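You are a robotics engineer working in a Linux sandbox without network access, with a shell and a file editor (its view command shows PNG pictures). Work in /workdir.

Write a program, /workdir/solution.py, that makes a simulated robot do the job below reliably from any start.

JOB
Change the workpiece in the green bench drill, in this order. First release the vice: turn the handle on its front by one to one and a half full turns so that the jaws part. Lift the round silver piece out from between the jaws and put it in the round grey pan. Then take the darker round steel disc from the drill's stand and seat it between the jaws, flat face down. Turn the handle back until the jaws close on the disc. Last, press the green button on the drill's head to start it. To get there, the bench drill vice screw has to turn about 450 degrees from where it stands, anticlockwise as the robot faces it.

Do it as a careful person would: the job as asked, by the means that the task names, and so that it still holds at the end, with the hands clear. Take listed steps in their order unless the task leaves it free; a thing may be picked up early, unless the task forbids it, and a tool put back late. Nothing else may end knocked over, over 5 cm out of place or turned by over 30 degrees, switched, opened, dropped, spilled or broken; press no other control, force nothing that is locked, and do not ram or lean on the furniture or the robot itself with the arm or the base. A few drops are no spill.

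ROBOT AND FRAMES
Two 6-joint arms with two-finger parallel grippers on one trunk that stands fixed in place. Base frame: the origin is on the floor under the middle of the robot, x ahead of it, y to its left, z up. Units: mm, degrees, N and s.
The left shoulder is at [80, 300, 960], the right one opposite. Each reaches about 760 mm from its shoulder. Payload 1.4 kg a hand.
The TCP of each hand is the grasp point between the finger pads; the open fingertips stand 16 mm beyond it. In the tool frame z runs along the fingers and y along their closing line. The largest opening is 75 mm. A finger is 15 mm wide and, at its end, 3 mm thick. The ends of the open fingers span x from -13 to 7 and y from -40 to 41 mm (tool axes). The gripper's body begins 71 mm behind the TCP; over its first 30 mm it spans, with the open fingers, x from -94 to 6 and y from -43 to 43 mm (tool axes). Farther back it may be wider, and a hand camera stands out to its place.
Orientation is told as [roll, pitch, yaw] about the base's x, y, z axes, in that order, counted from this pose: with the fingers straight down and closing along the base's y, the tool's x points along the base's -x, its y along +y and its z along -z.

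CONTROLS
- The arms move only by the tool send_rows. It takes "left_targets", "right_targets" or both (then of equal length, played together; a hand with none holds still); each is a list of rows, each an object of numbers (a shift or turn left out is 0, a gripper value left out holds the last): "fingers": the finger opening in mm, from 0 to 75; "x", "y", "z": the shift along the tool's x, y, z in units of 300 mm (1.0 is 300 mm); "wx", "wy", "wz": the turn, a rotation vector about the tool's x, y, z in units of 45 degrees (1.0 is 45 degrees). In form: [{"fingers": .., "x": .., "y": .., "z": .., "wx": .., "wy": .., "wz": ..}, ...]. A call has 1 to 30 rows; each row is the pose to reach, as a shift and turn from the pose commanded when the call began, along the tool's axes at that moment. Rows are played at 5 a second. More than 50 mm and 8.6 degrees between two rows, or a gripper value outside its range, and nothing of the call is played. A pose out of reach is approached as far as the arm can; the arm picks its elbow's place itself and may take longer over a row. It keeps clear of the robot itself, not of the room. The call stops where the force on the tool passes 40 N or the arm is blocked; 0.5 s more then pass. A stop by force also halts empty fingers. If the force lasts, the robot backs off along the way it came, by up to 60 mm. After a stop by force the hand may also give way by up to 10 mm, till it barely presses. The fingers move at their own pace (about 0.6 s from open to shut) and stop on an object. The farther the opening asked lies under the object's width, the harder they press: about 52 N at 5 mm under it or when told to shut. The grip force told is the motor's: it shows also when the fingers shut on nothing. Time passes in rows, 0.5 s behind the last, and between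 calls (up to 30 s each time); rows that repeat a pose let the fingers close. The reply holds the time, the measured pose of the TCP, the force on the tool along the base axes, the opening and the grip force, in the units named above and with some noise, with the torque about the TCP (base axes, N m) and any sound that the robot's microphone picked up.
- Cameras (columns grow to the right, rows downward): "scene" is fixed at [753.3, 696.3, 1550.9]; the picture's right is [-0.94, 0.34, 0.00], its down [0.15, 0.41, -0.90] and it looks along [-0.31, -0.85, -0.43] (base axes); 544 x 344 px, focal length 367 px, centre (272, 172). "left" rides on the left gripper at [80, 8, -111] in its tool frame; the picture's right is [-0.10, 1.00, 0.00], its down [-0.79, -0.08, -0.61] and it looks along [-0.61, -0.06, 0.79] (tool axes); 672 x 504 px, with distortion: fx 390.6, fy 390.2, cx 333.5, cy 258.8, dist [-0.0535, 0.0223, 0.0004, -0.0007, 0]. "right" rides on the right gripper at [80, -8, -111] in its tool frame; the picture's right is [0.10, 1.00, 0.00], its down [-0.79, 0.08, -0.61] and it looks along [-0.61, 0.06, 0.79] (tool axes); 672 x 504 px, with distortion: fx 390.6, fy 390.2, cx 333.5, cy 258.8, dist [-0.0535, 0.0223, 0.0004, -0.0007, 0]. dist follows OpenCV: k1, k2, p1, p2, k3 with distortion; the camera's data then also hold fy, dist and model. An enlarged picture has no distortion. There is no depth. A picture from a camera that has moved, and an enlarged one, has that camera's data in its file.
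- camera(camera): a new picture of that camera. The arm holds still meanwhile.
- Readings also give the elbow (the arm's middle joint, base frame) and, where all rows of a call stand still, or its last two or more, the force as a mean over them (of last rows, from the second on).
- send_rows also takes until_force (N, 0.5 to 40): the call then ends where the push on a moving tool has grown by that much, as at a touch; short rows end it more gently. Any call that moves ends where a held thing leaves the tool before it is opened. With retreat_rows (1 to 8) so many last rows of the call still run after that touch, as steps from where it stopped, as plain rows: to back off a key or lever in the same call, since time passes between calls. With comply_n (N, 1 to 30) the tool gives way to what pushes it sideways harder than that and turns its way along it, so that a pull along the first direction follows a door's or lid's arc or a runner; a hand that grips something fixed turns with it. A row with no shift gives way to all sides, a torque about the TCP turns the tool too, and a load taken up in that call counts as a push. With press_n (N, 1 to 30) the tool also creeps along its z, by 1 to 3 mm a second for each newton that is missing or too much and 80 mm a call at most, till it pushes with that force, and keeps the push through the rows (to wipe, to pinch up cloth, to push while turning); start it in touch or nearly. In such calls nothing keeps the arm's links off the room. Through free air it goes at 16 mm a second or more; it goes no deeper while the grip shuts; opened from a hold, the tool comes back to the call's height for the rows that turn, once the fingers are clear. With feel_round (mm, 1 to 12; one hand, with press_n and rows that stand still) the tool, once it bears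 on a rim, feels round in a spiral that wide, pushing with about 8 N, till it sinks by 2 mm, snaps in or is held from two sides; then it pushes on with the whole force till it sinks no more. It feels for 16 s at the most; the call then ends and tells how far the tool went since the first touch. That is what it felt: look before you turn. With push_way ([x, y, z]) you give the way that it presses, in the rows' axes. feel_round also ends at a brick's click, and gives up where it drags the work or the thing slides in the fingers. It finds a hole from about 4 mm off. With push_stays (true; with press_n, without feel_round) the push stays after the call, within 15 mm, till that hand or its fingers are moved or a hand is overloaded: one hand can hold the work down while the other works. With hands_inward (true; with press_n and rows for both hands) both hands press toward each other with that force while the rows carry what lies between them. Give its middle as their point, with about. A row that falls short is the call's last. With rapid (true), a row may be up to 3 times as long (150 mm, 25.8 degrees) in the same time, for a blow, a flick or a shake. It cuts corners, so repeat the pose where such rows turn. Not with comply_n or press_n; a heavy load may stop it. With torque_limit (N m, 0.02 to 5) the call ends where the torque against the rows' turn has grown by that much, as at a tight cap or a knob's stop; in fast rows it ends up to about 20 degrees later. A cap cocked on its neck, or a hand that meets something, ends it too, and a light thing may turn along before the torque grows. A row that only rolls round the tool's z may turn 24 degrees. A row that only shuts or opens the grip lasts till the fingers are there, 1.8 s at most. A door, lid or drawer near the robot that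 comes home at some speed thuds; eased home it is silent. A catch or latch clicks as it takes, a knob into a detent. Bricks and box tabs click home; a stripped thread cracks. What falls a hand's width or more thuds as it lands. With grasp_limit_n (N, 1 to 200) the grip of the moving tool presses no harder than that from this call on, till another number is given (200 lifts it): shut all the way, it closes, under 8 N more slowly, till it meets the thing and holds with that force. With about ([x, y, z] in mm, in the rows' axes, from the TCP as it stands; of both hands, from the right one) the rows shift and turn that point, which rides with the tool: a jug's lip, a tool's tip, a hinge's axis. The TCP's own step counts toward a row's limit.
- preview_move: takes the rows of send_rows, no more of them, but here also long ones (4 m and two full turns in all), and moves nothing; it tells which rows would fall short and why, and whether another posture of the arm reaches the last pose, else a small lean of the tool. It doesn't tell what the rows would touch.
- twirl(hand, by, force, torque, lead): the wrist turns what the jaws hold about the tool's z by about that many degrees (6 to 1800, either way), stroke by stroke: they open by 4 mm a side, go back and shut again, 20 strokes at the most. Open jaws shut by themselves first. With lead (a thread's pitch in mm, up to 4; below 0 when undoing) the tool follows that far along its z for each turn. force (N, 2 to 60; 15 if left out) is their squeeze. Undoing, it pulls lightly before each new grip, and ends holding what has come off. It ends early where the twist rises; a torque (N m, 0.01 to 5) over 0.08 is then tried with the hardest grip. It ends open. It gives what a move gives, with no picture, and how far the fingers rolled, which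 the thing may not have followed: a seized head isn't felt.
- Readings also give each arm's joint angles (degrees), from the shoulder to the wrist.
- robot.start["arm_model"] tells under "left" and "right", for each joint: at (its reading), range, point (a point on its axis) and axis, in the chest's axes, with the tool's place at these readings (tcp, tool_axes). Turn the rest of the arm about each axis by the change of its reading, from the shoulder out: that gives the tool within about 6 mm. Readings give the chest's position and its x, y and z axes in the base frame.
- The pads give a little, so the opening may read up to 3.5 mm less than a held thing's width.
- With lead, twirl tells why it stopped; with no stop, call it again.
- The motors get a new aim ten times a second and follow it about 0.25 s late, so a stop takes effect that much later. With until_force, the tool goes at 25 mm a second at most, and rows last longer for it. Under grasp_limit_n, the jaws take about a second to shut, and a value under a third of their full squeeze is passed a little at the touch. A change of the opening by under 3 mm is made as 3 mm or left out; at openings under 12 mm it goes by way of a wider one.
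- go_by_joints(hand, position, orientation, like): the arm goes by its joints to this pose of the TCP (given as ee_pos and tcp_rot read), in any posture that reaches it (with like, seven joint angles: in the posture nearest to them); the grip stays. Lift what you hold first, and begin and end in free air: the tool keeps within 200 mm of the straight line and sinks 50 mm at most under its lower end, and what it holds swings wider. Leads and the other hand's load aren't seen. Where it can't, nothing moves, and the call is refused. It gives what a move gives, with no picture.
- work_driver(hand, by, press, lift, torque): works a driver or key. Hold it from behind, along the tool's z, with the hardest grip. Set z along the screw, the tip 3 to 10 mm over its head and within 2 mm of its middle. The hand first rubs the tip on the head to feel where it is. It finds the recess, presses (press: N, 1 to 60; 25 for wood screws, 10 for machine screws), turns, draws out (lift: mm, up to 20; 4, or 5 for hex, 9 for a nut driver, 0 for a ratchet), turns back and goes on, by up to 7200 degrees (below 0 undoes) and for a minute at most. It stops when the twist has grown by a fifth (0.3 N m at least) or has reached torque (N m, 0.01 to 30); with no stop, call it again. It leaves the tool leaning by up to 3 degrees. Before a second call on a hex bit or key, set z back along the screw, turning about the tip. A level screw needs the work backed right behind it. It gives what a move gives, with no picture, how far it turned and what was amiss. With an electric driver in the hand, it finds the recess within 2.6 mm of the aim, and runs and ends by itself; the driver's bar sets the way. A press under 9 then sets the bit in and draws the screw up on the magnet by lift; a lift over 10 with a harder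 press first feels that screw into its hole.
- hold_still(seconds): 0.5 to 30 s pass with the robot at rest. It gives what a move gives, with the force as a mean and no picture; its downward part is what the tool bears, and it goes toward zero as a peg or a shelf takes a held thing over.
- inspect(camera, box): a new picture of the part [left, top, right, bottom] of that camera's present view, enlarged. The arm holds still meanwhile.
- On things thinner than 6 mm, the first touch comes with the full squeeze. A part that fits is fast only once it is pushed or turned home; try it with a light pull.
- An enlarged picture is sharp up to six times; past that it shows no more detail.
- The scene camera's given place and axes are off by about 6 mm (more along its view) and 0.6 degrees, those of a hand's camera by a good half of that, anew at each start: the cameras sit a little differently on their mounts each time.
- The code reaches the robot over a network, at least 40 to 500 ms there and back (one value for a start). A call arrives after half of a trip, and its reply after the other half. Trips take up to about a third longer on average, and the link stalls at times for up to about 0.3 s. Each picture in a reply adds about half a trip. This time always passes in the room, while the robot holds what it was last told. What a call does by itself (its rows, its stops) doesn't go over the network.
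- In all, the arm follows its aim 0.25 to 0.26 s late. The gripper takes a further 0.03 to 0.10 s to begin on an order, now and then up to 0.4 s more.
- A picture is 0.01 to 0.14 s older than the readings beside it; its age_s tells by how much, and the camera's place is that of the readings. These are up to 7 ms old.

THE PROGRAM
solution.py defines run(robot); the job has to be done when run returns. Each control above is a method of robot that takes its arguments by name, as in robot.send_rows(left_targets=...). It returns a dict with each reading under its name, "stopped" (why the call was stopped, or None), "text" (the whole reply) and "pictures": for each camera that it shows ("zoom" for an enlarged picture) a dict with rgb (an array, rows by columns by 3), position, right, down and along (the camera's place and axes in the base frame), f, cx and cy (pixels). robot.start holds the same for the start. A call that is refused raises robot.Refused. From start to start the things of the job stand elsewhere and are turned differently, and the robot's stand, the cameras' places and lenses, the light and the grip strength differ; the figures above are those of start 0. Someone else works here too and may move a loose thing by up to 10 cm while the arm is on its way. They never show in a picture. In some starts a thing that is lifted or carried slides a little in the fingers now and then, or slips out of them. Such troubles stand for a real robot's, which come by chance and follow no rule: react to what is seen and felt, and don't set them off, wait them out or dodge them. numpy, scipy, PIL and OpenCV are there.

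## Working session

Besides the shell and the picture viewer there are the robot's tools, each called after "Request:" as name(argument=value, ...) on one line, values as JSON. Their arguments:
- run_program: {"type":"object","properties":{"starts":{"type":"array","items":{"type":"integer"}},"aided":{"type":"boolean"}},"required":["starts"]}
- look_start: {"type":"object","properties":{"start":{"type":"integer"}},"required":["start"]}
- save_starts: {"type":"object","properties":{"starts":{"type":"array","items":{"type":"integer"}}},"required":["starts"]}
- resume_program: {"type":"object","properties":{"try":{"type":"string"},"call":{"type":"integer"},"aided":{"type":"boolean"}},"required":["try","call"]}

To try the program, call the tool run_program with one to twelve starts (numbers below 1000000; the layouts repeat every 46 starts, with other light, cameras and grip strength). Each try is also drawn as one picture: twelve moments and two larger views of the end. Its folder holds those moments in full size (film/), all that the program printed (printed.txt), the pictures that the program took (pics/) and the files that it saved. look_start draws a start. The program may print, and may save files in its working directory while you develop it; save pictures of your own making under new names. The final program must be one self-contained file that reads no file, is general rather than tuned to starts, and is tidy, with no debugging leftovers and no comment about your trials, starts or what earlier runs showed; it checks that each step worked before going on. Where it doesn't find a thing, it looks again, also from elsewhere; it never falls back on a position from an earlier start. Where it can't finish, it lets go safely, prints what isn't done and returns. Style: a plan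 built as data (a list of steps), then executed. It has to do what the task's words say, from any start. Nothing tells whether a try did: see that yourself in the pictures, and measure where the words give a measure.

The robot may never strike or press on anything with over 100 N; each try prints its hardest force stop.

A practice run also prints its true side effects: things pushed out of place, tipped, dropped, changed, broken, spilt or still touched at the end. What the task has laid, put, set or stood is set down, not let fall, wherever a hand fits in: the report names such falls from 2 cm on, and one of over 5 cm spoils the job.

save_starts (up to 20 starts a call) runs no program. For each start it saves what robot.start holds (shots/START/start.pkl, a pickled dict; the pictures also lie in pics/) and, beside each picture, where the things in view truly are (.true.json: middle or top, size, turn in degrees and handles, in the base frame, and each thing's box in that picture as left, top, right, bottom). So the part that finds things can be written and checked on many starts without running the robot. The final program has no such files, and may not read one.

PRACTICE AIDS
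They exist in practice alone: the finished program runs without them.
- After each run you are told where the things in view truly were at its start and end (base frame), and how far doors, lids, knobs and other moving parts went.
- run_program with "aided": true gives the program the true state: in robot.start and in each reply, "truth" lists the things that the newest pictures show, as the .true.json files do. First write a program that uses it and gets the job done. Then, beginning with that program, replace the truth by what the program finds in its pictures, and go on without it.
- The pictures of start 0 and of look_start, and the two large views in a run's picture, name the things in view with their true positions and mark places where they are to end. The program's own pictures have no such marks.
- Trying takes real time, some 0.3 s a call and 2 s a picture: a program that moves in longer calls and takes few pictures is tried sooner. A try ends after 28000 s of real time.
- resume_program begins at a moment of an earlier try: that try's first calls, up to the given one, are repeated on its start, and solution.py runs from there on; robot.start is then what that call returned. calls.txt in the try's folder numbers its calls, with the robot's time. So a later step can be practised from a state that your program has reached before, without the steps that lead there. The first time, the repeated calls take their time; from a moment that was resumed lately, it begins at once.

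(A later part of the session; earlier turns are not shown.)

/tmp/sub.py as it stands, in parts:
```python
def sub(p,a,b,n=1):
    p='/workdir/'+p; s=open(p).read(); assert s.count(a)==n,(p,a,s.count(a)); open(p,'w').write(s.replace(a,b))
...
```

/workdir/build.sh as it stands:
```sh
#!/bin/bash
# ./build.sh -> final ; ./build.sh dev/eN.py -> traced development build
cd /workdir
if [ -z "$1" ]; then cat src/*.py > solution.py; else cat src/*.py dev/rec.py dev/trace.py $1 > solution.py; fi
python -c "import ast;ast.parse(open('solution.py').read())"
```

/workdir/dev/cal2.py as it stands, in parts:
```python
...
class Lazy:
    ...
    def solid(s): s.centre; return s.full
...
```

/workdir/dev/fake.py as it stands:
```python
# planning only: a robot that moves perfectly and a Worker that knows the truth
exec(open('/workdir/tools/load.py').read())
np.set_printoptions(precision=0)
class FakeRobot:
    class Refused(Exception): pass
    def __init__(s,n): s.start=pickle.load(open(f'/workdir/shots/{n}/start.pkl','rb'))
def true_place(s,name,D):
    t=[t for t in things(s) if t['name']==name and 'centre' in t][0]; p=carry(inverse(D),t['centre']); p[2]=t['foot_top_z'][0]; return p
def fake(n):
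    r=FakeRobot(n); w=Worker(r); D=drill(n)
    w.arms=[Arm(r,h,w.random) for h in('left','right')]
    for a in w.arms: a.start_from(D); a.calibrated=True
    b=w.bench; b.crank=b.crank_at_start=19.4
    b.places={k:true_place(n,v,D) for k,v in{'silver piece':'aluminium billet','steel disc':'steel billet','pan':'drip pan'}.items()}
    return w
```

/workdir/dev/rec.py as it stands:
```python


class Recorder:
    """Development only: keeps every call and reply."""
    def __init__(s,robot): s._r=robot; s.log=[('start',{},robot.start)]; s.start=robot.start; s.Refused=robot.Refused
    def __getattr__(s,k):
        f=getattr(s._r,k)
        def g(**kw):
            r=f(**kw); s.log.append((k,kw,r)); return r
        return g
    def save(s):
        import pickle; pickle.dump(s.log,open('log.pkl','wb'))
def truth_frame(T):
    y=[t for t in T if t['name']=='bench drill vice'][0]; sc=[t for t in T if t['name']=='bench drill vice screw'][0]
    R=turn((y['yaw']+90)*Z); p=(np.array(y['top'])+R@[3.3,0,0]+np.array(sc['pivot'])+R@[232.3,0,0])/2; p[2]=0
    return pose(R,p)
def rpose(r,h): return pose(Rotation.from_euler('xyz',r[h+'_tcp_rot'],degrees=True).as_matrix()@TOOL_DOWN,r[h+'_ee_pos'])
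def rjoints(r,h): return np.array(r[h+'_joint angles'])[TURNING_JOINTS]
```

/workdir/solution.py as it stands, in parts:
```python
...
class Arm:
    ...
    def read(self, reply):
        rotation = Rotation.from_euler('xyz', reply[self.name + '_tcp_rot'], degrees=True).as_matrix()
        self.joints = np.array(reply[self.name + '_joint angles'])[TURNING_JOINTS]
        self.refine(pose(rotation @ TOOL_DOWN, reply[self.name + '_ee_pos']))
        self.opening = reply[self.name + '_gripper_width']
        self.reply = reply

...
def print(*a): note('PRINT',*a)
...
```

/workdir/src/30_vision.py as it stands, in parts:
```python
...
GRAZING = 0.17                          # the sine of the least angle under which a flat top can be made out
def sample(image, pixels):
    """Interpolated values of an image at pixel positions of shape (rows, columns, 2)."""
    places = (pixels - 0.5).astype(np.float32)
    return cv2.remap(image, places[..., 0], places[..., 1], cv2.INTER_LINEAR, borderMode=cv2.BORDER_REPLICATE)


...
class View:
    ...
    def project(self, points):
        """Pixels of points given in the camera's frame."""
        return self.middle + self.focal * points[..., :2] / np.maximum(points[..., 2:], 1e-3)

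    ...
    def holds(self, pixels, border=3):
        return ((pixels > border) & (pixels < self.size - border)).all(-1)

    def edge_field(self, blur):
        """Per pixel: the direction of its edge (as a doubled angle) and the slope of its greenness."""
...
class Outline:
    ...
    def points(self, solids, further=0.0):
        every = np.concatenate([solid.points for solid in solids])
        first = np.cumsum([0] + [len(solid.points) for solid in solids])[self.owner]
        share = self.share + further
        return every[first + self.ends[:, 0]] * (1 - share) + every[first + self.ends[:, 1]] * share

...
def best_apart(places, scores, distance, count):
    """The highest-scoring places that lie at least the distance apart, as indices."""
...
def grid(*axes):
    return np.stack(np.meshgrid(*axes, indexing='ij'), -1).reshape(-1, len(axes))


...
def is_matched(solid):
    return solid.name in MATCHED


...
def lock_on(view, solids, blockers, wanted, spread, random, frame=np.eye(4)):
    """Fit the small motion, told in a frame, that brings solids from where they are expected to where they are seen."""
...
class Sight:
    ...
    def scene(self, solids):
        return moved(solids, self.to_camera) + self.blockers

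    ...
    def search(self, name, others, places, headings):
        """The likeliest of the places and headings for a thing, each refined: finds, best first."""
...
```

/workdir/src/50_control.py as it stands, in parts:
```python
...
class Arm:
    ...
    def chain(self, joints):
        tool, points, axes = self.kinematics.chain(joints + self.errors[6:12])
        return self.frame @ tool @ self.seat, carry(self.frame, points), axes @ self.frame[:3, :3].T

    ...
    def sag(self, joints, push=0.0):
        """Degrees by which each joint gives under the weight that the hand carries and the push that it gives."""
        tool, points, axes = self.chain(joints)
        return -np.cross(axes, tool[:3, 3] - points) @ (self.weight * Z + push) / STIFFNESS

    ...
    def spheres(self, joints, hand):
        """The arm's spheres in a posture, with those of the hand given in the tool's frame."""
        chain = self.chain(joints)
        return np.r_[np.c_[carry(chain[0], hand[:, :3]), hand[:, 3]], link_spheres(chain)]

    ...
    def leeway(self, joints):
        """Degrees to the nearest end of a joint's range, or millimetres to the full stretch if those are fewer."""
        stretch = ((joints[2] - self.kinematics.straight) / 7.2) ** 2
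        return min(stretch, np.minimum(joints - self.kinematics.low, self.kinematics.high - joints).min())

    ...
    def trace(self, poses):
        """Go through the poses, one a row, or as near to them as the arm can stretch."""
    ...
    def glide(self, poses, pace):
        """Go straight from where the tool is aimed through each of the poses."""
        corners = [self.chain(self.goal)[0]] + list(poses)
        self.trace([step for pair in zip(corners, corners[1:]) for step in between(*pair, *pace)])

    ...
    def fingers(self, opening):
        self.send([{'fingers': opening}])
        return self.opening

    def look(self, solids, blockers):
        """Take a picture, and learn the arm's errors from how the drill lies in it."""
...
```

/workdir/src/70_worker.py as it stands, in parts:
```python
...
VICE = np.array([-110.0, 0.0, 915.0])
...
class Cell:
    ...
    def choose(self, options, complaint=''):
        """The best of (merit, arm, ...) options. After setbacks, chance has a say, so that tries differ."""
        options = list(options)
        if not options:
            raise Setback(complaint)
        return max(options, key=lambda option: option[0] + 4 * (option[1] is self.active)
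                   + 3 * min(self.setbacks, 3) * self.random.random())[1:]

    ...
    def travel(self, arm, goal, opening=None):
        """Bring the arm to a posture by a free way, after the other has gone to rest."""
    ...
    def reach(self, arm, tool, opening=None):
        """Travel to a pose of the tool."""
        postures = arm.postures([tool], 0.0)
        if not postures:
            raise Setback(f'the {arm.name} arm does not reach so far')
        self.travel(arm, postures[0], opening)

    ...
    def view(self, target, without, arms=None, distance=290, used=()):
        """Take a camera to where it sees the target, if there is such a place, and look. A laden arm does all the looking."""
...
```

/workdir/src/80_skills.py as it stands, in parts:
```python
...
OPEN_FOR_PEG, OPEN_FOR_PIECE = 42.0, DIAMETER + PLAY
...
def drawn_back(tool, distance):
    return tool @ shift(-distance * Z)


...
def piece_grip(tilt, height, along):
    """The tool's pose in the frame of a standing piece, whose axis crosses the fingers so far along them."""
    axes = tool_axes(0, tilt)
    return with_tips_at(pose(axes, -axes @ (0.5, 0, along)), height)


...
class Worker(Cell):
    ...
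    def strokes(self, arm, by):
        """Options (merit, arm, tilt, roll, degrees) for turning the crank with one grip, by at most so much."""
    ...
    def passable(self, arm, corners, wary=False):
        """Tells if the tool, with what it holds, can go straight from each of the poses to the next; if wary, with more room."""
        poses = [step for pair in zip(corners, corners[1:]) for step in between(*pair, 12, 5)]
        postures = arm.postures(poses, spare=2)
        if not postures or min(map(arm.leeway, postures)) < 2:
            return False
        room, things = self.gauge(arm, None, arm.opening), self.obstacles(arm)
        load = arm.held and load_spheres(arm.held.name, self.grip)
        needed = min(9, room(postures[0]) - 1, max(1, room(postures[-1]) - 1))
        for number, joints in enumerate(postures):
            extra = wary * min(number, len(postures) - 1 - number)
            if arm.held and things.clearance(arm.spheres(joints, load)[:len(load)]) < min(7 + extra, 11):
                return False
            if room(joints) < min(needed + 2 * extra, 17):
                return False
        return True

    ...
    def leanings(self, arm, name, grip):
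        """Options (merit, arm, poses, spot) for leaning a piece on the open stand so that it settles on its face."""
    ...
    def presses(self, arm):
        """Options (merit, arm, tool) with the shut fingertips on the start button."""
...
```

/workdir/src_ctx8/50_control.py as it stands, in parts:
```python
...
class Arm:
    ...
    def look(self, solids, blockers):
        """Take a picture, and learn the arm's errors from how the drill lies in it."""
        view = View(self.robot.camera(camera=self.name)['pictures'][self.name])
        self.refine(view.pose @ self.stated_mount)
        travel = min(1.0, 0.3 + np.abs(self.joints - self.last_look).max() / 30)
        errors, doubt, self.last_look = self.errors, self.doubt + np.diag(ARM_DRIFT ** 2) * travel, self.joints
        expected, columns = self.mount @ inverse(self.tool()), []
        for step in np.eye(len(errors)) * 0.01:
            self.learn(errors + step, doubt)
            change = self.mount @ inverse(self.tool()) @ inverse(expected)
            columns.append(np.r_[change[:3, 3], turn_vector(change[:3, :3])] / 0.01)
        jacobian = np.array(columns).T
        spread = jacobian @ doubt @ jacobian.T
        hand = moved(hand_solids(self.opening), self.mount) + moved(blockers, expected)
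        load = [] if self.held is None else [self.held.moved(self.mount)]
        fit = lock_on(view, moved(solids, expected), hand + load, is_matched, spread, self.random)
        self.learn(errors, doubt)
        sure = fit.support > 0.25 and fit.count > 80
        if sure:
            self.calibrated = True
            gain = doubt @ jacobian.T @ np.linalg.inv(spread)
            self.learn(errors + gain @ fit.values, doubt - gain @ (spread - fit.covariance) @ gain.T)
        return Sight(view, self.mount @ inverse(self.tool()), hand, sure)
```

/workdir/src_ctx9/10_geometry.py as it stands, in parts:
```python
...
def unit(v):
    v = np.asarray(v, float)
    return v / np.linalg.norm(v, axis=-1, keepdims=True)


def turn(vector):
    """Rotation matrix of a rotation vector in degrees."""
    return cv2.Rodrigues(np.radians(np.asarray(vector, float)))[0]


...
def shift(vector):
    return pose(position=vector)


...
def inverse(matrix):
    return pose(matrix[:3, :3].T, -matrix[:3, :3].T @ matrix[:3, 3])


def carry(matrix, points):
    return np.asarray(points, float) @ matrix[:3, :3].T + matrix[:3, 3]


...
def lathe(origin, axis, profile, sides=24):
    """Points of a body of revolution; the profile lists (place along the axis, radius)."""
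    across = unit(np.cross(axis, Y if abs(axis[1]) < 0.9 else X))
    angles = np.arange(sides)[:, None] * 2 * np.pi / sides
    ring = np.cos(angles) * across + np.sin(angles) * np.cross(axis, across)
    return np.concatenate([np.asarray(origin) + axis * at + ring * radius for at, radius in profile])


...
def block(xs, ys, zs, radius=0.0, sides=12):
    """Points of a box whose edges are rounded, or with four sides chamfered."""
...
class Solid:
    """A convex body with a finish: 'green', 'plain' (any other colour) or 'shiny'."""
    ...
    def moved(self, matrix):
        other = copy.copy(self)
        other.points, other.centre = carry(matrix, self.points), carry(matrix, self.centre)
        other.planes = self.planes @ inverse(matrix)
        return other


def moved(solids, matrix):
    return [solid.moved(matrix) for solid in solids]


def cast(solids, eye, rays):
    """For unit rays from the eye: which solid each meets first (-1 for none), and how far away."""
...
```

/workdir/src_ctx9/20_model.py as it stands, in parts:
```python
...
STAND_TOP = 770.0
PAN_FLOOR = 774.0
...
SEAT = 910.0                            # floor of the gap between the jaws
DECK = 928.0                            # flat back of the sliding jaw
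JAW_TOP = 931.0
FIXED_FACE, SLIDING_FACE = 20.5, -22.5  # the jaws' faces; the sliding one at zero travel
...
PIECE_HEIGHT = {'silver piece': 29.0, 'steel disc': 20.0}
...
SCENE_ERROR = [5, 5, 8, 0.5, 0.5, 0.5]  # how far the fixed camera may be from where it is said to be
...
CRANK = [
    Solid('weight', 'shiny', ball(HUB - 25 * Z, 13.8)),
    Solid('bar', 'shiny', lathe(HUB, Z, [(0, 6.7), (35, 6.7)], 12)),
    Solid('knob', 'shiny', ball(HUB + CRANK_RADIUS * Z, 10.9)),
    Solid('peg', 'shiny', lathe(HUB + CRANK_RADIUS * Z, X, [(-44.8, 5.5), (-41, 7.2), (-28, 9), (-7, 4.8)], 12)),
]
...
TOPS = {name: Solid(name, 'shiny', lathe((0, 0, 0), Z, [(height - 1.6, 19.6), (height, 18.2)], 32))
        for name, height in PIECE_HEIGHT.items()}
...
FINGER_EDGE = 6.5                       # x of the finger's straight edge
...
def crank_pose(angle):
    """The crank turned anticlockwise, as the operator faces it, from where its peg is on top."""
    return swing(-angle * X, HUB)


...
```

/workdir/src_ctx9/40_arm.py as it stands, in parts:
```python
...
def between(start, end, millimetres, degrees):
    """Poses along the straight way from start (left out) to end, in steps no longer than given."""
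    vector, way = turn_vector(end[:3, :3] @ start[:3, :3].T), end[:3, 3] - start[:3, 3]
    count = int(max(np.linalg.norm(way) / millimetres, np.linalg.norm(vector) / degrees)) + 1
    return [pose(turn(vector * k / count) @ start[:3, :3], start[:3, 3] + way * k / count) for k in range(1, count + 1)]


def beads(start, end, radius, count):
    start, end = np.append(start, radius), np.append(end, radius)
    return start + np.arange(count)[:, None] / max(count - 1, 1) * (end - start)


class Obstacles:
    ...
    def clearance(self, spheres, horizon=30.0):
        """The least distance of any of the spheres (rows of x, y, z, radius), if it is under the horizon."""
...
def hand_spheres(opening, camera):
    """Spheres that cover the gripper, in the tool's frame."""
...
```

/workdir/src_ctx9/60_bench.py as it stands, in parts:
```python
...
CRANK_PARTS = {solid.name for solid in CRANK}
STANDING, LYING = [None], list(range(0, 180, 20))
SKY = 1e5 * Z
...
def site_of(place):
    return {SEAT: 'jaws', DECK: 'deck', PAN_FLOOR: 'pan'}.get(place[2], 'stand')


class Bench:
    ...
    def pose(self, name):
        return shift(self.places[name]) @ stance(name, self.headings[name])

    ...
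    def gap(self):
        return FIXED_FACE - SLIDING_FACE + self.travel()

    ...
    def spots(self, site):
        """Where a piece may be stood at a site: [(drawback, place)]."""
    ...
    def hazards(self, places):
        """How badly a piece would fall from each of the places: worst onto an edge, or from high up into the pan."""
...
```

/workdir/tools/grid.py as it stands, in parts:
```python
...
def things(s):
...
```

```bash
cd /workdir && cat src/30_vision.py
```

```text
# ---------------------------------------------------------------- pictures

UNPAINTED = 0.6                         # the weight of an edge that green paint does not bear out
GRAZING = 0.17                          # the sine of the least angle under which a flat top can be made out


def sample(image, pixels):
    """Interpolated values of an image at pixel positions of shape (rows, columns, 2)."""
    places = (pixels - 0.5).astype(np.float32)
    return cv2.remap(image, places[..., 0], places[..., 1], cv2.INTER_LINEAR, borderMode=cv2.BORDER_REPLICATE)


def greenness(rgb):
    """Near 1 on the machine's green paint and near 0 on everything else."""
    red, green, blue = np.moveaxis(rgb, -1, 0)
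    return np.clip(((green - 0.7 * red - 0.3 * blue) / (green + 12) - 0.07) / 0.13, 0, 1)


class View:
    """A picture without distortion, and the pose that its camera reports."""

    def __init__(self, picture):
        self.focal = np.array([picture['f'], picture.get('fy', picture['f'])])
        self.middle = np.array([picture['cx'], picture['cy']])
        rgb = np.ascontiguousarray(picture['rgb'])
        if picture.get('dist') is not None:
            matrix = np.array([[self.focal[0], 0, self.middle[0]], [0, self.focal[1], self.middle[1]], [0, 0, 1]])
            rgb = cv2.undistort(rgb, matrix, np.asarray(picture['dist'], float))
        self.rgb = cv2.GaussianBlur(rgb.astype(np.float32), (0, 0), 0.7)
        self.size = np.array(rgb.shape[1::-1])
        axes = np.c_[picture['right'], picture['down'], picture['along']]
        self.pose = pose(Rotation.from_matrix(axes).as_matrix(), picture['position'])

    def project(self, points):
        """Pixels of points given in the camera's frame."""
        return self.middle + self.focal * points[..., :2] / np.maximum(points[..., 2:], 1e-3)

    def rays(self, pixels):
        return unit(np.c_[(pixels - self.middle) / self.focal, np.ones(len(pixels))])

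    def holds(self, pixels, border=3):
        return ((pixels > border) & (pixels < self.size - border)).all(-1)

    def edge_field(self, blur):
        """Per pixel: the direction of its edge (as a doubled angle) and the slope of its greenness."""
        dx, dy = (cv2.Sobel(self.rgb, -1, *order) / (8 * self.rgb.mean(2, keepdims=True) + 160) for order in ((1, 0), (0, 1)))
        doubled = np.dstack([(dx * dx - dy * dy).sum(2), 2 * (dx * dy).sum(2)])
        doubled /= np.linalg.norm(doubled, axis=2, keepdims=True) + 0.05 ** 2
        green = greenness(cv2.GaussianBlur(self.rgb, (0, 0), 0.8))
        slope = np.dstack([cv2.Sobel(green, -1, 1, 0), cv2.Sobel(green, -1, 0, 1)]) / 2
        field = cv2.GaussianBlur(np.dstack([doubled, slope]), (0, 0), blur)
        field[[0, -1]] = field[:, [0, -1]] = 0
        return field


class Outline:
    """Points on the visible edges of solids that are given in a camera's frame."""

    def __init__(self, view, solids, wanted, spacing=5.0):
        rows = [np.zeros((0, 4))]
        for number, solid in enumerate(solids):
            if not wanted(solid):
                continue
            facing = (solid.planes[:, 3] > 0)[solid.sides]
            chosen = (facing[:, 0] != facing[:, 1]) | (facing.all(1) & solid.sharp & (solid.finish != 'shiny'))
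            edges = solid.edges[chosen]
            ends = solid.points[edges]
            length = np.linalg.norm(ends[:, 0] - ends[:, 1], axis=1)
            direction = (ends[:, 0] - ends[:, 1]) / length[:, None]
            seen = length * np.linalg.norm(np.cross(direction, unit(ends.mean(1))), axis=1)
            steps = np.cumsum(seen * view.focal[0] / np.maximum(ends[..., 2].mean(1), 60) / spacing)
            marks = np.arange(0.5, steps[-1] if len(steps) else 0)
            which = np.searchsorted(steps, marks)
            begins = np.r_[0, steps][which]
            rows.append(np.c_[np.full(len(marks), number), edges[which], (marks - begins) / (steps[which] - begins)])
        rows = np.concatenate(rows)
        self.owner, self.ends, self.share = rows[:, 0].astype(int), rows[:, 1:3].astype(int), rows[:, 3:]
        points = self.points(solids)
        self.pixels = view.project(points)
        along = view.project(self.points(solids, 1e-3)) - self.pixels + 1e-12
        self.normals = unit(along[:, ::-1] * (1, -1))
        self.keep((points[:, 2] > 30) & view.holds(self.pixels))
        distance = np.linalg.norm(self.points(solids), axis=1)
        met = [cast(solids, np.zeros(3), view.rays(self.pixels + side * self.normals)) for side in (-1.2, 1.2)]
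        slack = 1.0 + 6 * distance / view.focal[0]
        own = [index == self.owner for index, _ in met]
        hidden = [~mine & (depth < distance - slack) for mine, (_, depth) in zip(own, met)]
        paint = np.array([float(solid.finish == 'green') for solid in solids] + [0.5])
        self.contrast = paint[met[1][0]] - paint[met[0][0]]
        names = np.array([solid.name for solid in solids] + [''])
        seam = (met[0][0] != met[1][0]) & (names[met[0][0]] == names[met[1][0]])
        self.keep((own[0] | own[1]) & ~hidden[0] & ~hidden[1] & ~seam)

    def keep(self, mask):
        for name, values in list(vars(self).items()):
            setattr(self, name, values[mask])

    def points(self, solids, further=0.0):
        every = np.concatenate([solid.points for solid in solids])
        first = np.cumsum([0] + [len(solid.points) for solid in solids])[self.owner]
        share = self.share + further
        return every[first + self.ends[:, 0]] * (1 - share) + every[first + self.ends[:, 1]] * share

    def scores(self, view, field, solids, motions):
        """How well the outline lies on the picture's edges after each of the motions."""
        across, down = self.normals.T
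        pattern = np.c_[across ** 2 - down ** 2, 2 * across * down, self.contrast[:, None] * self.normals]
        points = np.c_[self.points(solids), np.ones(len(pattern))].astype(np.float32)
        return np.concatenate([
            sample(field, view.project(points @ batch[:, :3].transpose(0, 2, 1))).reshape(len(batch), -1) @ pattern.ravel()
            for batch in np.array_split(np.asarray(motions, np.float32), len(motions) // 500 + 1)])

    def matches(self, view, reach, count=4):
        """The picture's best edges along each normal: their offsets in pixels and their strengths."""
        offsets = np.arange(-reach - 3.0, reach + 4.0)
        line = self.pixels[:, None] + offsets[:, None] * self.normals[:, None]
        along = self.normals[:, None, ::-1] * (1, -1)
        colour = np.mean([sample(view.rgb, line + side * along) for side in (-1.5, 0, 1.5)], axis=0)
        level = colour.mean(2)
        slope = np.linalg.norm(colour[:, 2:] - colour[:, :-2], axis=2) / (level[:, 2:] + level[:, :-2] + 40)
        green = greenness(colour)
        step = (green[:, 6:] + green[:, 5:-1] - green[:, 1:-5] - green[:, :-6]) / 2
        before, middle, after = slope[:, 1:-3], slope[:, 2:-2], slope[:, 3:-1]
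        sign = self.contrast[:, None]
        agree = np.clip(step * np.sign(sign) / 0.5, -1, 1)
        gate = np.where(sign == 0, UNPAINTED, np.where(abs(sign) == 1, 0.2 + 0.8 * agree, 0.5 + 0.5 * agree)).clip(0.03)
        strength = middle ** 2 / (middle ** 2 + 0.07 ** 2) * gate * (middle >= before) * (middle > after)
        strength *= view.holds(line[:, 3:-3])
        place = offsets[3:-3] + 0.5 * (after - before) / np.maximum(2 * middle - before - after, 1e-6)
        best = np.argsort(-strength, axis=1)[:, :count]
        return np.take_along_axis(place, best, 1).clip(-reach, reach), np.take_along_axis(strength, best, 1)


Fit = collections.namedtuple('Fit', 'values covariance support count')


def align(views, build, wanted, spread, start=None, reaches=(12, 6, 3)):
    """Adjust parameters until the model's edges lie on those of the pictures.

    build(parameters) gives, for each view, the solids in that camera's frame; spread is how far
    each parameter may be from zero, or their covariance. The result tells what share of
    how many outline points the pictures bear out.
    """
    values = np.zeros(len(spread)) if start is None else np.array(start, float)
    prior = np.linalg.inv(spread if np.ndim(spread) == 2 else np.diag(np.square(spread)))
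    for reach in reaches:
        scenes = build(values)
        outlines = [Outline(view, solids, wanted) for view, solids in zip(views, scenes)]
        seen = [number for number, outline in enumerate(outlines) if len(outline.owner)]
        if not seen:
            return Fit(values, np.linalg.inv(prior), 0.0, 0)
        found = [outlines[n].matches(views[n], reach) for n in seen]
        offsets, strengths = (np.concatenate(part) for part in zip(*found))
        columns = []
        for step in np.eye(len(values)) * 0.01:
            changed = build(values + step)
            columns.append(np.concatenate([
                ((views[n].project(outlines[n].points(changed[n])) - outlines[n].pixels) * outlines[n].normals).sum(1)
                for n in seen]) / 0.01)
        jacobian, change = np.array(columns).T, np.zeros(len(values))
        for width in np.geomspace(reach / 2, max(reach / 8, 0.8), 12):
            misses = offsets - (jacobian @ change)[:, None]
            weights = strengths * np.exp(-0.5 * (misses / width) ** 2)
            weights /= weights.sum(1, keepdims=True) + 0.15
            trust = 0.25 / max(width, 1.0) ** 2
            information = trust * (jacobian.T * weights.sum(1)) @ jacobian + prior
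            pull = trust * jacobian.T @ (weights * misses).sum(1) - prior @ (values + change)
            change += np.linalg.solve(information, pull)
        values = values + change
    support = (strengths * np.exp(-0.5 * (misses / 1.2) ** 2)).max(1).mean()
    return Fit(values, np.linalg.inv(information), float(support), len(offsets))


def best_apart(places, scores, distance, count):
    """The highest-scoring places that lie at least the distance apart, as indices."""
    scores, chosen = np.array(scores, float), []
    while len(chosen) < count and np.isfinite(scores).any():
        chosen.append(int(scores.argmax()))
        scores[np.linalg.norm(places - places[chosen[-1]], axis=1) < distance] = -np.inf
    return chosen


def grid(*axes):
    return np.stack(np.meshgrid(*axes, indexing='ij'), -1).reshape(-1, len(axes))


def shifts(vectors):
    matrices = np.tile(np.eye(4), (len(vectors), 1, 1))
    matrices[:, :3, 3] = vectors
    return matrices


def is_matched(solid):
    return solid.name in MATCHED


def find_drill(view, robot_solids):
    """Where the drill stands in a picture of the whole scene: (fit, pose in the base frame), best first."""
    to_camera, field = inverse(view.pose), view.edge_field(1.8)
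    machine = DRILL + SLIDING_JAW + [STAND]
    offsets = grid(np.arange(-144, 150, 12), np.arange(-144, 150, 12), [0])
    motions = shifts(offsets @ to_camera[:3, :3].T)
    places, scores = [], []
    for x, y, yaw in grid((550, 850), (-300, 0, 300), np.arange(-105, 106, 5)):
        solids = moved(machine, to_camera @ pose(turn(yaw * Z), (x, y, 0)))
        outline = Outline(view, solids, lambda solid: True, 7)
        if len(outline.owner):
            places.append(offsets + (x, y, yaw))
            scores.append(outline.scores(view, field, solids, motions))
    places, found = np.concatenate(places), []
    blockers = moved(robot_solids, to_camera)
    for x, y, yaw in places[best_apart(places * (1, 1, 5), np.concatenate(scores), 40, 6)]:
        def standing(values):
            return pose(turn((yaw + values[8]) * Z), (x + values[6], y + values[7], 0))

        fit = align([view], lambda values: [moved(machine, nudge(values) @ to_camera @ standing(values)) + blockers],
                    lambda solid: is_matched(solid) or solid.name == 'stand', SCENE_ERROR + [20, 20, 4], None, (8, 6, 4, 3))
        found.append((fit, standing(fit.values)))
    return sorted(found, key=lambda entry: -(entry[0].support - 0.15) * entry[0].count)


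def lock_on(view, solids, blockers, wanted, spread, random, frame=np.eye(4)):
    """Fit the small motion, told in a frame, that brings solids from where they are expected to where they are seen."""
    def build(values):
        return [moved(solids, frame @ nudge(values) @ inverse(frame)) + blockers]

    scene = solids + blockers
    outline = Outline(view, scene, wanted, 8)
    starts = [np.zeros(6)]
    if len(outline.owner) > 10:
        guesses = random.multivariate_normal(np.zeros(6), 1.5 * spread, 10000)
        motions = shifts(guesses[:, :3])
        motions[:, :3, :3] = Rotation.from_rotvec(guesses[:, 3:], degrees=True).as_matrix()
        starts.append(guesses[outline.scores(view, view.edge_field(3), scene, frame @ motions @ inverse(frame)).argmax()])
    fits = [align([view], build, wanted, spread, start, (12, 7, 4, 3)) for start in starts]
    return max(fits, key=lambda fit: fit.support - 0.001 * fit.values @ np.linalg.solve(spread, fit.values))


Find = collections.namedtuple('Find', 'merit place heading')


class Sight:
    """A view whose camera has a known place in the drill's frame."""

    def __init__(self, view, to_camera, blockers):
        self.view, self.to_camera, self.blockers = view, to_camera, blockers

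    def eye(self):
        return inverse(self.to_camera)[:3, 3]

    def scene(self, solids):
        return moved(solids, self.to_camera) + self.blockers

    def fit(self, build, others, spread, reaches=(8, 5, 3)):
        """Align the solids that build(values) gives, in the drill's frame, among the others."""
        rest, names = self.scene(others), {solid.name for solid in build(np.zeros(len(spread)))}
        return align([self.view], lambda values: [moved(build(values), self.to_camera) + rest],
                     lambda solid: solid.name in names, spread, None, reaches)

    def face(self, shape, others):
        """Pixels spread over a shape, and which of them are in plain view, from high enough above it."""
        spokes = shape.points[::len(shape.points) // 16] - shape.centre
        points = carry(self.to_camera, shape.centre + np.concatenate([share * spokes for share in (0.25, 0.55, 0.8)]))
        pixels, rays = self.view.project(points), unit(points)
        plain = cast(self.scene([shape] + others), np.zeros(3), rays)[0] == 0
        return pixels, plain & self.view.holds(pixels) & (rays @ self.to_camera[:3, 2] < -GRAZING)

    def mirrored(self, top, others):
        """How much of what a level, shiny top mirrors is painted green."""
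        ray = unit(top - self.eye()) * (1, 1, -1)
        met = cast(others, top, unit(lathe(ray, ray, [(0, 0.08), (0, 0.16)], 6)))[0]
        return np.mean([index >= 0 and others[index].finish == 'green' for index in met])

    def merit(self, name, place, heading, others):
        """How much the picture shows a thing: an edge all round, and within it
        no edges but a lying piece's streaks and no green but what the dark disc mirrors."""
        shape = figure(name, heading).moved(shift(place))
        view, scene = self.view, self.scene([shape] + others)
        pixels, plain = self.face(shape, others)
        outline = Outline(view, scene, lambda solid: solid is scene[0], 3)
        if plain.mean() < 0.25 or len(outline.owner) < 8:
            return 0.0
        outline.contrast[:] = 0
        offsets, strengths = outline.matches(view, 4)
        edge = (strengths * np.exp(-0.5 * (offsets / 1.5) ** 2)).max(1).mean() / UNPAINTED
        within = sample(view.edge_field(1.0), pixels[None, plain])[0, :, :2]
        rough = np.linalg.norm(within, axis=1).mean()
        if heading is not None:
            ends = view.project(carry(self.to_camera, shape.centre + np.outer((-5, 5), turn(heading * Z) @ X)))
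            across, down = unit(ends[1] - ends[0])
            rough = (rough + within.mean(0) @ (across ** 2 - down ** 2, 2 * across * down)) / 2
        green = greenness(sample(view.rgb, pixels[None, plain])).mean()
        if name == 'steel disc' and heading is None and place[2] < SEAT:
            green *= 1 - 0.8 * self.mirrored(shape.centre, others)
        return float((edge - rough) * (1 - green) * min(1, 0.35 + plain.mean()))

    def scan(self, shape, field, places, scale):
        """How well a shape's outline lies on the picture's edges at each of the places."""
        scores, spacing = np.full(len(places), -np.inf), float(np.clip(shape.radius * scale / 10, 1.5, 6))
        _, cell = np.unique(places // 40, axis=0, return_inverse=True)
        for members in (np.flatnonzero(cell.ravel() == number) for number in range(cell.max() + 1)):
            middle = places[members].mean(0)
            solids = [shape.moved(self.to_camera @ shift(middle))]
            outline = Outline(self.view, solids, lambda _: True, spacing)
            if len(outline.owner) > 8:
                outline.contrast *= 2
                motions = shifts((places[members] - middle) @ self.to_camera[:3, :3].T)
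                scores[members] = outline.scores(self.view, field, solids, motions) / (len(outline.owner) + 10)
        return scores

    def search(self, name, others, places, headings):
        """The likeliest of the places and headings for a thing, each refined: finds, best first."""
        view, rest, shapes = self.view, self.scene(others), [figure(name, heading) for heading in headings]
        seen = carry(self.to_camera, places + shapes[0].centre)
        inside = view.holds(view.project(seen), -20) & (seen[:, 2] > 60) & (unit(seen) @ self.to_camera[:3, 2] < -GRAZING)
        if not inside.any():
            return []
        places, seen = places[inside], seen[inside]
        scale = view.focal[0] / np.median(seen[:, 2])
        field = view.edge_field(float(np.clip(1.5 * scale, 1.0, 4.0)))
        scores = np.array([self.scan(shape, field, places, scale) for shape in shapes])
        marks = lathe(np.zeros(3), Z, [(0, 0.8 * TOPS[name].radius)], 4) @ self.to_camera[:3, :3].T
        depths = np.array([cast(rest, np.zeros(3), unit(seen + mark))[1] for mark in marks])
        scores[:, (depths < np.linalg.norm(seen, axis=1) - TOPS[name].radius).all(0)] = -np.inf
        levels = [np.where(places[:, 2] == level, scores.max(0), -np.inf) for level in np.unique(places[:, 2])]
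        finds = []
        for index in (index for level in levels for index in best_apart(places, level, 10, 6 if np.isfinite(level).sum() > 1500 else 4)):
            place, heading = places[index], headings[scores[:, index].argmax()]
            shape = figure(name, heading)
            fit = self.fit(lambda values: [shape.moved(pose(turn(values[2] * Z), place + (*values[:2], 0)))], others,
                           [5, 5, 0.01 if heading is None else 12], np.clip(np.array([5, 3, 2]) * scale, 3, 14).round())
            place, heading = place + (*fit.values[:2], 0), None if heading is None else heading + fit.values[2]
            finds.append(Find(self.merit(name, place, heading, others), place, heading))
        return sorted(finds, key=lambda find: -find.merit)
```

```bash
cd /workdir && ./build.sh && awk 'length>130' solution.py | wc -l; awk '{ if (length>m) m=length } END {print m}' solution.py; awk 'length>120' solution.py | wc -l; python -m pyflakes solution.py 2>&1 | head; cat > tools/unused.py <<'EOF'
import ast,re,collections
s=open('solution.py').read(); t=ast.parse(s)
loads=collections.Counter()
for n in ast.walk(t):
    if isinstance(n,ast.Name) and isinstance(n.ctx,ast.Load): loads[n.id]+=1
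    if isinstance(n,ast.Attribute) and isinstance(n.ctx,ast.Load): loads[n.attr]+=1
for n in ast.walk(t):
    if isinstance(n,(ast.FunctionDef,ast.ClassDef)) and not loads[n.name] and not n.name.startswith('__'): print('def',n.name)
    if isinstance(n,ast.Name) and isinstance(n.ctx,ast.Store) and not loads[n.id] and n.id!='_': print('name',n.id,n.lineno)
    if isinstance(n,ast.Attribute) and isinstance(n.ctx,ast.Store) and not loads[n.attr]: print('attr',n.attr,n.lineno)
    if isinstance(n,ast.FunctionDef):
        L={m.id for m in ast.walk(n) if isinstance(m,ast.Name) and isinstance(m.ctx,ast.Load)}
        for a in n.args.args:
            if a.arg not in L and a.arg!='self': print('arg',n.name,a.arg)
        for m in ast.walk(n):
            if isinstance(m,ast.Name) and isinstance(m.ctx,ast.Store) and m.id not in L and m.id!='_': print('local',n.name,m.id)
EOF
python tools/unused.py; export OMP_NUM_THREADS=1; timeout 300 python dev/mock.py 34
```

```text
13
147
55
python3.13: No module named pyflakes
def run
34 {'silver': 'pan', 'steel ': 'jaws'} most 461 gap 40.0 started True calls 203 looks 45 worst (1.8, 82) cpu 34 ['+', '+', '+', '+']
```

```bash
cd /workdir && awk 'length>120 {print FILENAME":"FNR": "$0}' src/*.py | cut -c5-
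```

```text
20_model.py:67: PIECES = {name: Solid(name, 'shiny', lathe((0, 0, 0), Z, [(0, 18.5), (1.5, 20), (height - 1.5, 20), (height, 18.5)], 32))
20_model.py:87: FINGER_SECTIONS = [(14.5, -5.5, 2.5, 0), (-10, -28, 6.4, 0.8), (-31, -47, 14.6, 2.4), (-55, -62, 24.8, 2), (-61, -62, 24.8, 2)]
20_model.py:90: FINGERS = [(side, Solid('finger', 'shiny', [(x, side * y, z) for z, back, thick, set_off in FINGER_SECTIONS[first:first + count]
20_model.py:91:                                             for x, y in ((FINGER_EDGE, 0), (FINGER_EDGE, thick), (back, thick), (back, set_off))]))
30_vision.py:48:         dx, dy = (cv2.Sobel(self.rgb, -1, *order) / (8 * self.rgb.mean(2, keepdims=True) + 160) for order in ((1, 0), (0, 1)))
30_vision.py:112:             sample(field, view.project(points @ batch[:, :3].transpose(0, 2, 1))).reshape(len(batch), -1) @ pattern.ravel()
30_vision.py:219:                     lambda solid: is_matched(solid) or solid.name == 'stand', SCENE_ERROR + [20, 20, 4], None, (8, 6, 4, 3))
30_vision.py:236:         starts.append(guesses[outline.scores(view, view.edge_field(3), scene, frame @ motions @ inverse(frame)).argmax()])
30_vision.py:317:         inside = view.holds(view.project(seen), -20) & (seen[:, 2] > 60) & (unit(seen) @ self.to_camera[:3, 2] < -GRAZING)
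30_vision.py:329:         for index in (index for level in levels for index in best_apart(places, level, 10, 6 if np.isfinite(level).sum() > 1500 else 4)):
40_arm.py:95:         """Joint angles in their ranges, near the given ones, that put the tool within the slack of the target, or None."""
40_arm.py:129:     return np.concatenate([beads((points[1] + 2 * points[2]) / 3, points[2], 42, 3), beads(points[2], points[3], 42, 7)[1:],
50_control.py:89:         """A posture for each of the poses, with so many degrees to spare at every joint; None if one is out of reach."""
50_control.py:112:             self.goal, self.aim, self.lead, self.bias = self.joints, self.joints - self.sag(self.joints), np.zeros(6), np.zeros(6)
50_control.py:198:             return lock_on(view, moved(solids, expected), hand + load, is_matched, jacobian @ doubt @ jacobian.T, self.random)
60_bench.py:17:     """The vice's state and the loose things' places (under their middles) and, if they lie, headings, in the drill's frame."""
60_bench.py:51:             return [(drawback, np.array([x - self.travel(), 0, DECK])) for drawback, x in ((0, -116), (3, -141), (3, -95))]
60_bench.py:54:         return [(0, middle), (3, middle + 12 * outward)] + [(6, middle + 24 * turn(angle * Z) @ outward) for angle in (0, -45, 45)]
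60_bench.py:65:                        grid(np.arange(FIXED_FACE - self.gap() + 20, FIXED_FACE - 18.5, 2), np.arange(-42, 43, 2), [SEAT])]
60_bench.py:67:                 middle, floor = self.places['pan'], grid(np.arange(-45, 46, 3), np.arange(-45, 46, 3), [PAN_FLOOR - STAND_TOP])
60_bench.py:78:         drops = np.minimum(cast(solids, SKY, unit(rays))[1] - np.linalg.norm(rays, axis=1), STAND_TOP).reshape(len(places), -1)
60_bench.py:102:         angles, rest, field = expected + np.arange(-within, within + 1, 5.0), sight.scene(others), sight.view.edge_field(2)
60_bench.py:108:         fits = [(angle, sight.fit(lambda values: moved(CRANK, shift(values[1:]) @ crank_pose(angle + values[0])), others, [5, 1, 1, 1]))
70_worker.py:11: LIKENESS = 0.1                          # merit that the empty jaws have as a standing piece, or the pan's rim as a lying one
70_worker.py:74:         """Go straight to a pose. The arm's errors change with its posture, so it looks on the way if that changes much."""
70_worker.py:96:                 merit = 30 * share + 15 * unit(VICE - eye) @ gaze + 20 * min(0.7, -gaze[2]) + 30 * novelty - farther / 20
70_worker.py:97:                 yield merit - 20 * (-gaze[2] < GRAZING) * bool(without & set(TOPS)) - np.abs(postures[0] - arm.joints).mean() / 5, arm, postures[0]
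70_worker.py:100:         """Take a camera to where it sees the target, if there is such a place, and look. A laden arm does all the looking."""
70_worker.py:118:         region = self.scene.view.project(carry(self.scene.to_camera, block((-400, -50), (-220, 180), (STAND_TOP, JAW_TOP))))
70_worker.py:125:         """Views in which to seek a thing: where it was, from the fixed camera, then in the pan and all over the stand."""
70_worker.py:167:         """Note where exactly a thing is. It is a setback if the sight shows its place without it, unless that was checked before."""
70_worker.py:199:             finds = [find for find in self.bench.search(sight, name, kinds=[STANDING]) if site_of(find.place) == 'stand']
80_skills.py:16: STEEP_GRIPS = [(30, 0, 5), (15, 0, 5), (0, 0, 5), (42, 0, 5), (-20, 0, 5), (50, 1, 5), (56, 2, 5), (50, 2, 8), (56, 3, 11)]
80_skills.py:56:     steep = [(drawback + 2.5 * max(0, 15 + height - top), piece_grip(tilt, height, 8.5)) for tilt, drawback, height in STEEP_GRIPS]
80_skills.py:68:     """A piece's pose at its place once fingers from an azimuth have closed on its rim or, if it lies, maybe on its faces."""
80_skills.py:110:         obstacles, hand = self.obstacles(arm, CRANK_PARTS | {'hub', 'neck'}, True), hand_spheres(OPEN_FOR_PEG, arm.camera)
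80_skills.py:117:                 room = postures and min([room] + [obstacles.clearance(arm.spheres(joints, hand)) for joints in postures])
80_skills.py:131:         arm, tilt, roll, degrees = self.choose((option for arm in self.arms for option in self.strokes(arm, np.clip(by, -200, 200))),
80_skills.py:151:         for part in np.array_split(np.linspace(0, degrees, int(abs(degrees) // 5) + 2)[1:], int(abs(degrees) // 30) + 1):
80_skills.py:203:                     passage = min(min(room(joints), 3 * near.clearance(arm.spheres(joints, load)[:len(load)], 7)) for joints in outer)
80_skills.py:218:         """Options (merit, arm, grip, route) for taking a piece at a place so that it can be stood at one of the spots."""
80_skills.py:238:         return list(itertools.islice(((drawback + max(0, 35 - onward), stage) for drawback, stage, onward in rated if onward > least), 3))
80_skills.py:241:         """Ways (drawback, from, to, end) of pushing a standing piece along with the edge or the tip of the shut fingers."""
80_skills.py:259:                 poses = [drawn_back(beside, 120), beside, pushed, drawn_back(shift(8 * unit(beside[:3, 3] - pushed[:3, 3])) @ pushed, 120)]
80_skills.py:260:                 postures = arm.postures(poses[:1] + [step for pair in zip(poses, poses[1:]) for step in between(*pair, 25, 10)], 4)
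80_skills.py:263:                     yield merit - drawback + things.clearance(beads(end + 30 * Z, end + 150 * Z, 0, 5), 70) / 4, arm, poses, end
80_skills.py:266:         """The first of as few pushes as bring a piece to where it can be taken to one of the spots with more than some merit."""
80_skills.py:340:         """Tells if the tool, with what it holds, can go straight from each of the poses to the next; if wary, with more room."""
80_skills.py:357:         """Ways for the laden tool that change height at some other place, where a fall would do clearly less harm; best first."""
80_skills.py:364:             return self.bench.hazards(np.concatenate([np.linspace(*pair, round(np.linalg.norm(pair[1] - pair[0]) / 10), False)
80_skills.py:458:             sides = [(abs(skew) / 3, heading + quarter + half + skew) for half, skew in grid((0, 180), (0, -10, 10, -20, 20))]
80_skills.py:466:         _, (waiting, there, out, clear), spot = self.choose(self.leanings(arm, name, self.grip), f'the {name} cannot be put down')
80_skills.py:532:         """Put the piece in the hand down: at a site, else on the vice's back, or if that keeps failing on the open stand."""
80_skills.py:553:                 yield min(room, 12) + min(arm.leeway(postures[2]), 36) / 2 + 60 * axes[0, 2] - abs(roll) / 20 - 60 * hidden, arm, tool
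80_skills.py:562:         arm, tool = self.choose((option for arm in self.arms for option in self.presses(arm)), 'the start button is out of reach')
```

```bash
cd /workdir && rm -rf /tmp/src_before && cp -r src /tmp/src_before && cat > /tmp/e.py <<'EOF'
exec(open('tools/sub.py').read())
def rep(f,R):
    p='src/'+f; L=open(p).read().split('\n')
    for k in sorted(R,key=lambda k:-(k if isinstance(k,int) else k[0])):
        a,b=(k,k) if isinstance(k,int) else k
        L[a-1:b]=R[k].strip('\n').split('\n')
    open(p,'w').write('\n'.join(L))
rep('20_model.py',{
(67,68):'''
PIECES = {name: Solid(name, 'shiny', lathe((0, 0, 0), Z, [(0, 18.5), (1.5, 20), (top - 1.5, 20), (top, 18.5)], 32))
          for name, top in PIECE_HEIGHT.items()}''',
87:'''
FINGER_SECTIONS = [(14.5, -5.5, 2.5, 0), (-10, -28, 6.4, 0.8), (-31, -47, 14.6, 2.4), (-55, -62, 24.8, 2),
                   (-61, -62, 24.8, 2)]''',
(90,91):'''
FINGERS = [(side, Solid('finger', 'shiny',
                        [(x, side * y, z) for z, back, thick, set_off in FINGER_SECTIONS[first:first + count]
                         for x, y in ((FINGER_EDGE, 0), (FINGER_EDGE, thick), (back, thick), (back, set_off))]))'''})
rep('30_vision.py',{
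48:'''
        level = 8 * self.rgb.mean(2, keepdims=True) + 160
        dx, dy = (cv2.Sobel(self.rgb, -1, *order) / level for order in ((1, 0), (0, 1)))''',
(111,113):'''
        batches = np.array_split(np.asarray(motions, np.float32), len(motions) // 500 + 1)
        pixels = (view.project(points @ batch[:, :3].transpose(0, 2, 1)) for batch in batches)
        return np.concatenate([sample(field, batch).reshape(len(batch), -1) @ pattern.ravel() for batch in pixels])''',
219:'''
                    lambda solid: is_matched(solid) or solid.name == 'stand',
                    SCENE_ERROR + [20, 20, 4], None, (8, 6, 4, 3))''',
236:'''
        scores = outline.scores(view, view.edge_field(3), scene, frame @ motions @ inverse(frame))
        starts.append(guesses[scores.argmax()])''',
317:'''
        from_above = unit(seen) @ self.to_camera[:3, 2] < -GRAZING
        inside = view.holds(view.project(seen), -20) & (seen[:, 2] > 60) & from_above''',
(328,329):'''
        peaks = [best_apart(places, level, 10, 6 if np.isfinite(level).sum() > 1500 else 4) for level in levels]
        finds = []
        for index in itertools.chain(*peaks):'''})
rep('40_arm.py',{
95:'''
        """Joint angles in range, near the given ones, that put the tool within the slack of the target, or None."""''',
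129:'''
    return np.concatenate([beads((points[1] + 2 * points[2]) / 3, points[2], 42, 3),
                           beads(points[2], points[3], 42, 7)[1:],'''})
rep('50_control.py',{
89:'''
        """A posture for each pose, with so many degrees to spare at every joint; None if one is out of reach."""''',
112:'''
            self.goal, self.aim = self.joints, self.joints - self.sag(self.joints)
            self.lead, self.bias = np.zeros(6), np.zeros(6)''',
198:'''
            spread = jacobian @ doubt @ jacobian.T
            return lock_on(view, moved(solids, expected), hand + load, is_matched, spread, self.random)'''})
rep('60_bench.py',{
17:'''
    """The vice's state, the loose things' places (under their middles) and the headings of those that lie."""''',
51:'''
            stations = (0, -116), (3, -141), (3, -95)
            return [(drawback, np.array([x - self.travel(), 0, DECK])) for drawback, x in stations]''',
54:'''
        outer = [(6, middle + 24 * turn(angle * Z) @ outward) for angle in (0, -45, 45)]
        return [(0, middle), (3, middle + 12 * outward)] + outer''',
65:'''
                       grid(FIXED_FACE + np.arange(20 - self.gap(), -18.5, 2), np.arange(-42, 43, 2), [SEAT])]''',
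67:'''
                middle = self.places['pan']
                floor = grid(np.arange(-45, 46, 3), np.arange(-45, 46, 3), [PAN_FLOOR - STAND_TOP])''',
78:'''
        drops = cast(solids, SKY, unit(rays))[1] - np.linalg.norm(rays, axis=1)
        drops = np.minimum(drops, STAND_TOP).reshape(len(places), -1)''',
(102,103):'''
        angles = expected + np.arange(-within, within + 1, 5.0)
        rest, field, scores = sight.scene(others), sight.view.edge_field(2), []''',
108:'''
        fits = [(angle, sight.fit(lambda values: moved(CRANK, shift(values[1:]) @ crank_pose(angle + values[0])),
                                  others, [5, 1, 1, 1]))'''})
rep('70_worker.py',{
11:'''
LIKENESS = 0.1                          # merit of the empty jaws as a standing piece, of the pan's rim as a lying one''',
74:'''
        """Go straight to a pose. The arm's errors vary with its posture, so look on the way if that changes much."""''',
(96,97):'''
                merit = 30 * share + 15 * unit(VICE - eye) @ gaze + 20 * min(0.7, -gaze[2]) + 30 * novelty
                too_flat = -gaze[2] < GRAZING and bool(without & set(TOPS))
                effort = farther / 20 + np.abs(postures[0] - arm.joints).mean() / 5
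                yield merit - 20 * too_flat - effort, arm, postures[0]''',
100:'''
        """Take a camera to where it sees the target, if there is such a place, and look. A laden arm looks itself."""''',
118:'''
        corners = block((-400, -50), (-220, 180), (STAND_TOP, JAW_TOP))
        region = self.scene.view.project(carry(self.scene.to_camera, corners))''',
125:'''
        """Views in which to seek a thing: where it was, from the fixed camera, in the pan, all over the stand."""''',
167:'''
        """Note where exactly a thing is.
        It is a setback if the sight shows its place without it, unless that place was checked before."""''',
199:'''
            finds = self.bench.search(sight, name, kinds=[STANDING])
            finds = [find for find in finds if site_of(find.place) == 'stand']'''})
rep('80_skills.py',{
16:'''
STEEP_GRIPS = [(30, 0, 5), (15, 0, 5), (0, 0, 5), (42, 0, 5), (-20, 0, 5),
               (50, 1, 5), (56, 2, 5), (50, 2, 8), (56, 3, 11)]''',
56:'''
    steep = [(drawback + 2.5 * max(0, 15 + height - top), piece_grip(tilt, height, 8.5))
             for tilt, drawback, height in STEEP_GRIPS]''',
68:'''
    """A piece's pose at its place once fingers from an azimuth have closed on it where it has that width."""''',
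110:'''
        obstacles = self.obstacles(arm, CRANK_PARTS | {'hub', 'neck'}, clutter=True)
        hand = hand_spheres(OPEN_FOR_PEG, arm.camera)''',
117:'''
                room = min([room] + [obstacles.clearance(arm.spheres(joints, hand)) for joints in postures or ()])''',
(131,132):'''
        options = [option for arm in self.arms for option in self.strokes(arm, np.clip(by, -200, 200))]
        arm, tilt, roll, degrees = self.choose(options, 'the handle is out of reach')''',
151:'''
        steps = np.linspace(0, degrees, int(abs(degrees) // 5) + 2)[1:]
        for part in np.array_split(steps, int(abs(degrees) // 30) + 1):''',
203:'''
                    loads = [arm.spheres(joints, load)[:len(load)] for joints in outer]
                    passage = min(*map(room, outer), 3 * near.clearance(np.concatenate(loads), 7))''',
218:'''
        """Options (merit, arm, grip, route) for taking a piece at a place so as to stand it at one of the spots."""''',
238:'''
        fit = ((drawback + max(0, 35 - onward), stage) for drawback, stage, onward in rated if onward > least)
        return list(itertools.islice(fit, 3))''',
241:'''
        """Ways (drawback, from, to, end) of pushing a standing piece with the edge or tip of the shut fingers."""''',
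(259,260):'''
                eased = shift(8 * unit(beside[:3, 3] - pushed[:3, 3])) @ pushed
                poses = [drawn_back(beside, 120), beside, pushed, drawn_back(eased, 120)]
                postures = arm.postures(poses[:1] + through(poses, 25, 10), spare=4)''',
263:'''
                    openness = things.clearance(beads(end + 30 * Z, end + 150 * Z, 0, 5), 70)
                    yield merit - drawback + openness / 4, arm, poses, end''',
266:'''
        """The first of the fewest pushes after which a piece can be taken to one of the spots with some merit."""''',
340:'''
        """Tells if the tool and what it holds can go straight from pose to pose; if wary, with more room."""''',
357:'''
        """Ways for the laden tool that change height where a fall would do clearly less harm; best first."""''',
(364,365):'''
            legs = [np.linspace(a, b, round(np.linalg.norm(b - a) / 10), False) for a, b in zip(feet, feet[1:])]
            return self.bench.hazards(np.concatenate(legs)).sum()''',
458:'''
            sides = [(abs(skew) / 3, heading + quarter + half + skew)
                     for half, skew in grid((0, 180), (0, -10, 10, -20, 20))]''',
466:'''
        options = self.leanings(arm, name, self.grip)
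        _, (waiting, there, out, clear), spot = self.choose(options, f'the {name} cannot be put down')''',
532:'''
        """Put the piece in the hand down: at a site, else on the vice's back, or if that keeps failing on the stand."""''',
553:'''
                merit = min(room, 12) + min(arm.leeway(postures[2]), 36) / 2 + 60 * axes[0, 2]
                yield merit - abs(roll) / 20 - 60 * hidden, arm, tool''',
562:'''
        options = [option for arm in self.arms for option in self.presses(arm)]
        arm, tool = self.choose(options, 'the start button is out of reach')'''})
sub('src/40_arm.py','''def beads(''','''def through(corners, millimetres, degrees):
    """The same along the way from each of the poses to the next."""
    return [step for pair in zip(corners, corners[1:]) for step in between(*pair, millimetres, degrees)]


def beads(''')
sub('src/50_control.py','''        corners = [self.chain(self.goal)[0]] + list(poses)
        self.trace([step for pair in zip(corners, corners[1:]) for step in between(*pair, *pace)])''','''        self.trace(through([self.chain(self.goal)[0], *poses], *pace))''')
sub('src/80_skills.py','''        poses = [step for pair in zip(corners, corners[1:]) for step in between(*pair, 12, 5)]
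        postures = arm.postures(poses, spare=2)''','''        postures = arm.postures(through(corners, 12, 5), spare=2)''')
sub('src/80_skills.py','''"""Put the piece in the hand down: at a site, else on the vice's back, or if that keeps failing on the stand."""''','''"""Put the held piece down: at a site, else on the vice's back, or if that keeps failing on the stand."""''')
EOF
python /tmp/e.py; ./build.sh; awk 'length>120 {print FILENAME":"FNR": "$0}' src/*.py; python tools/unused.py; diff -r /tmp/src_before src | grep -c '^[<>]'; diff -r /tmp/src_before src | grep '^<' | awk 'length<=122'
```

```text
def run
165
<           for name, height in PIECE_HEIGHT.items()}
<         return np.concatenate([
<             for batch in np.array_split(np.asarray(motions, np.float32), len(motions) // 500 + 1)])
<         corners = [self.chain(self.goal)[0]] + list(poses)
<         self.trace([step for pair in zip(corners, corners[1:]) for step in between(*pair, *pace)])
<         scores = []
<                                                'the handle is out of reach')
<         poses = [step for pair in zip(corners, corners[1:]) for step in between(*pair, 12, 5)]
<         postures = arm.postures(poses, spare=2)
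<                                                       for pair in zip(feet, feet[1:])])).sum()
```

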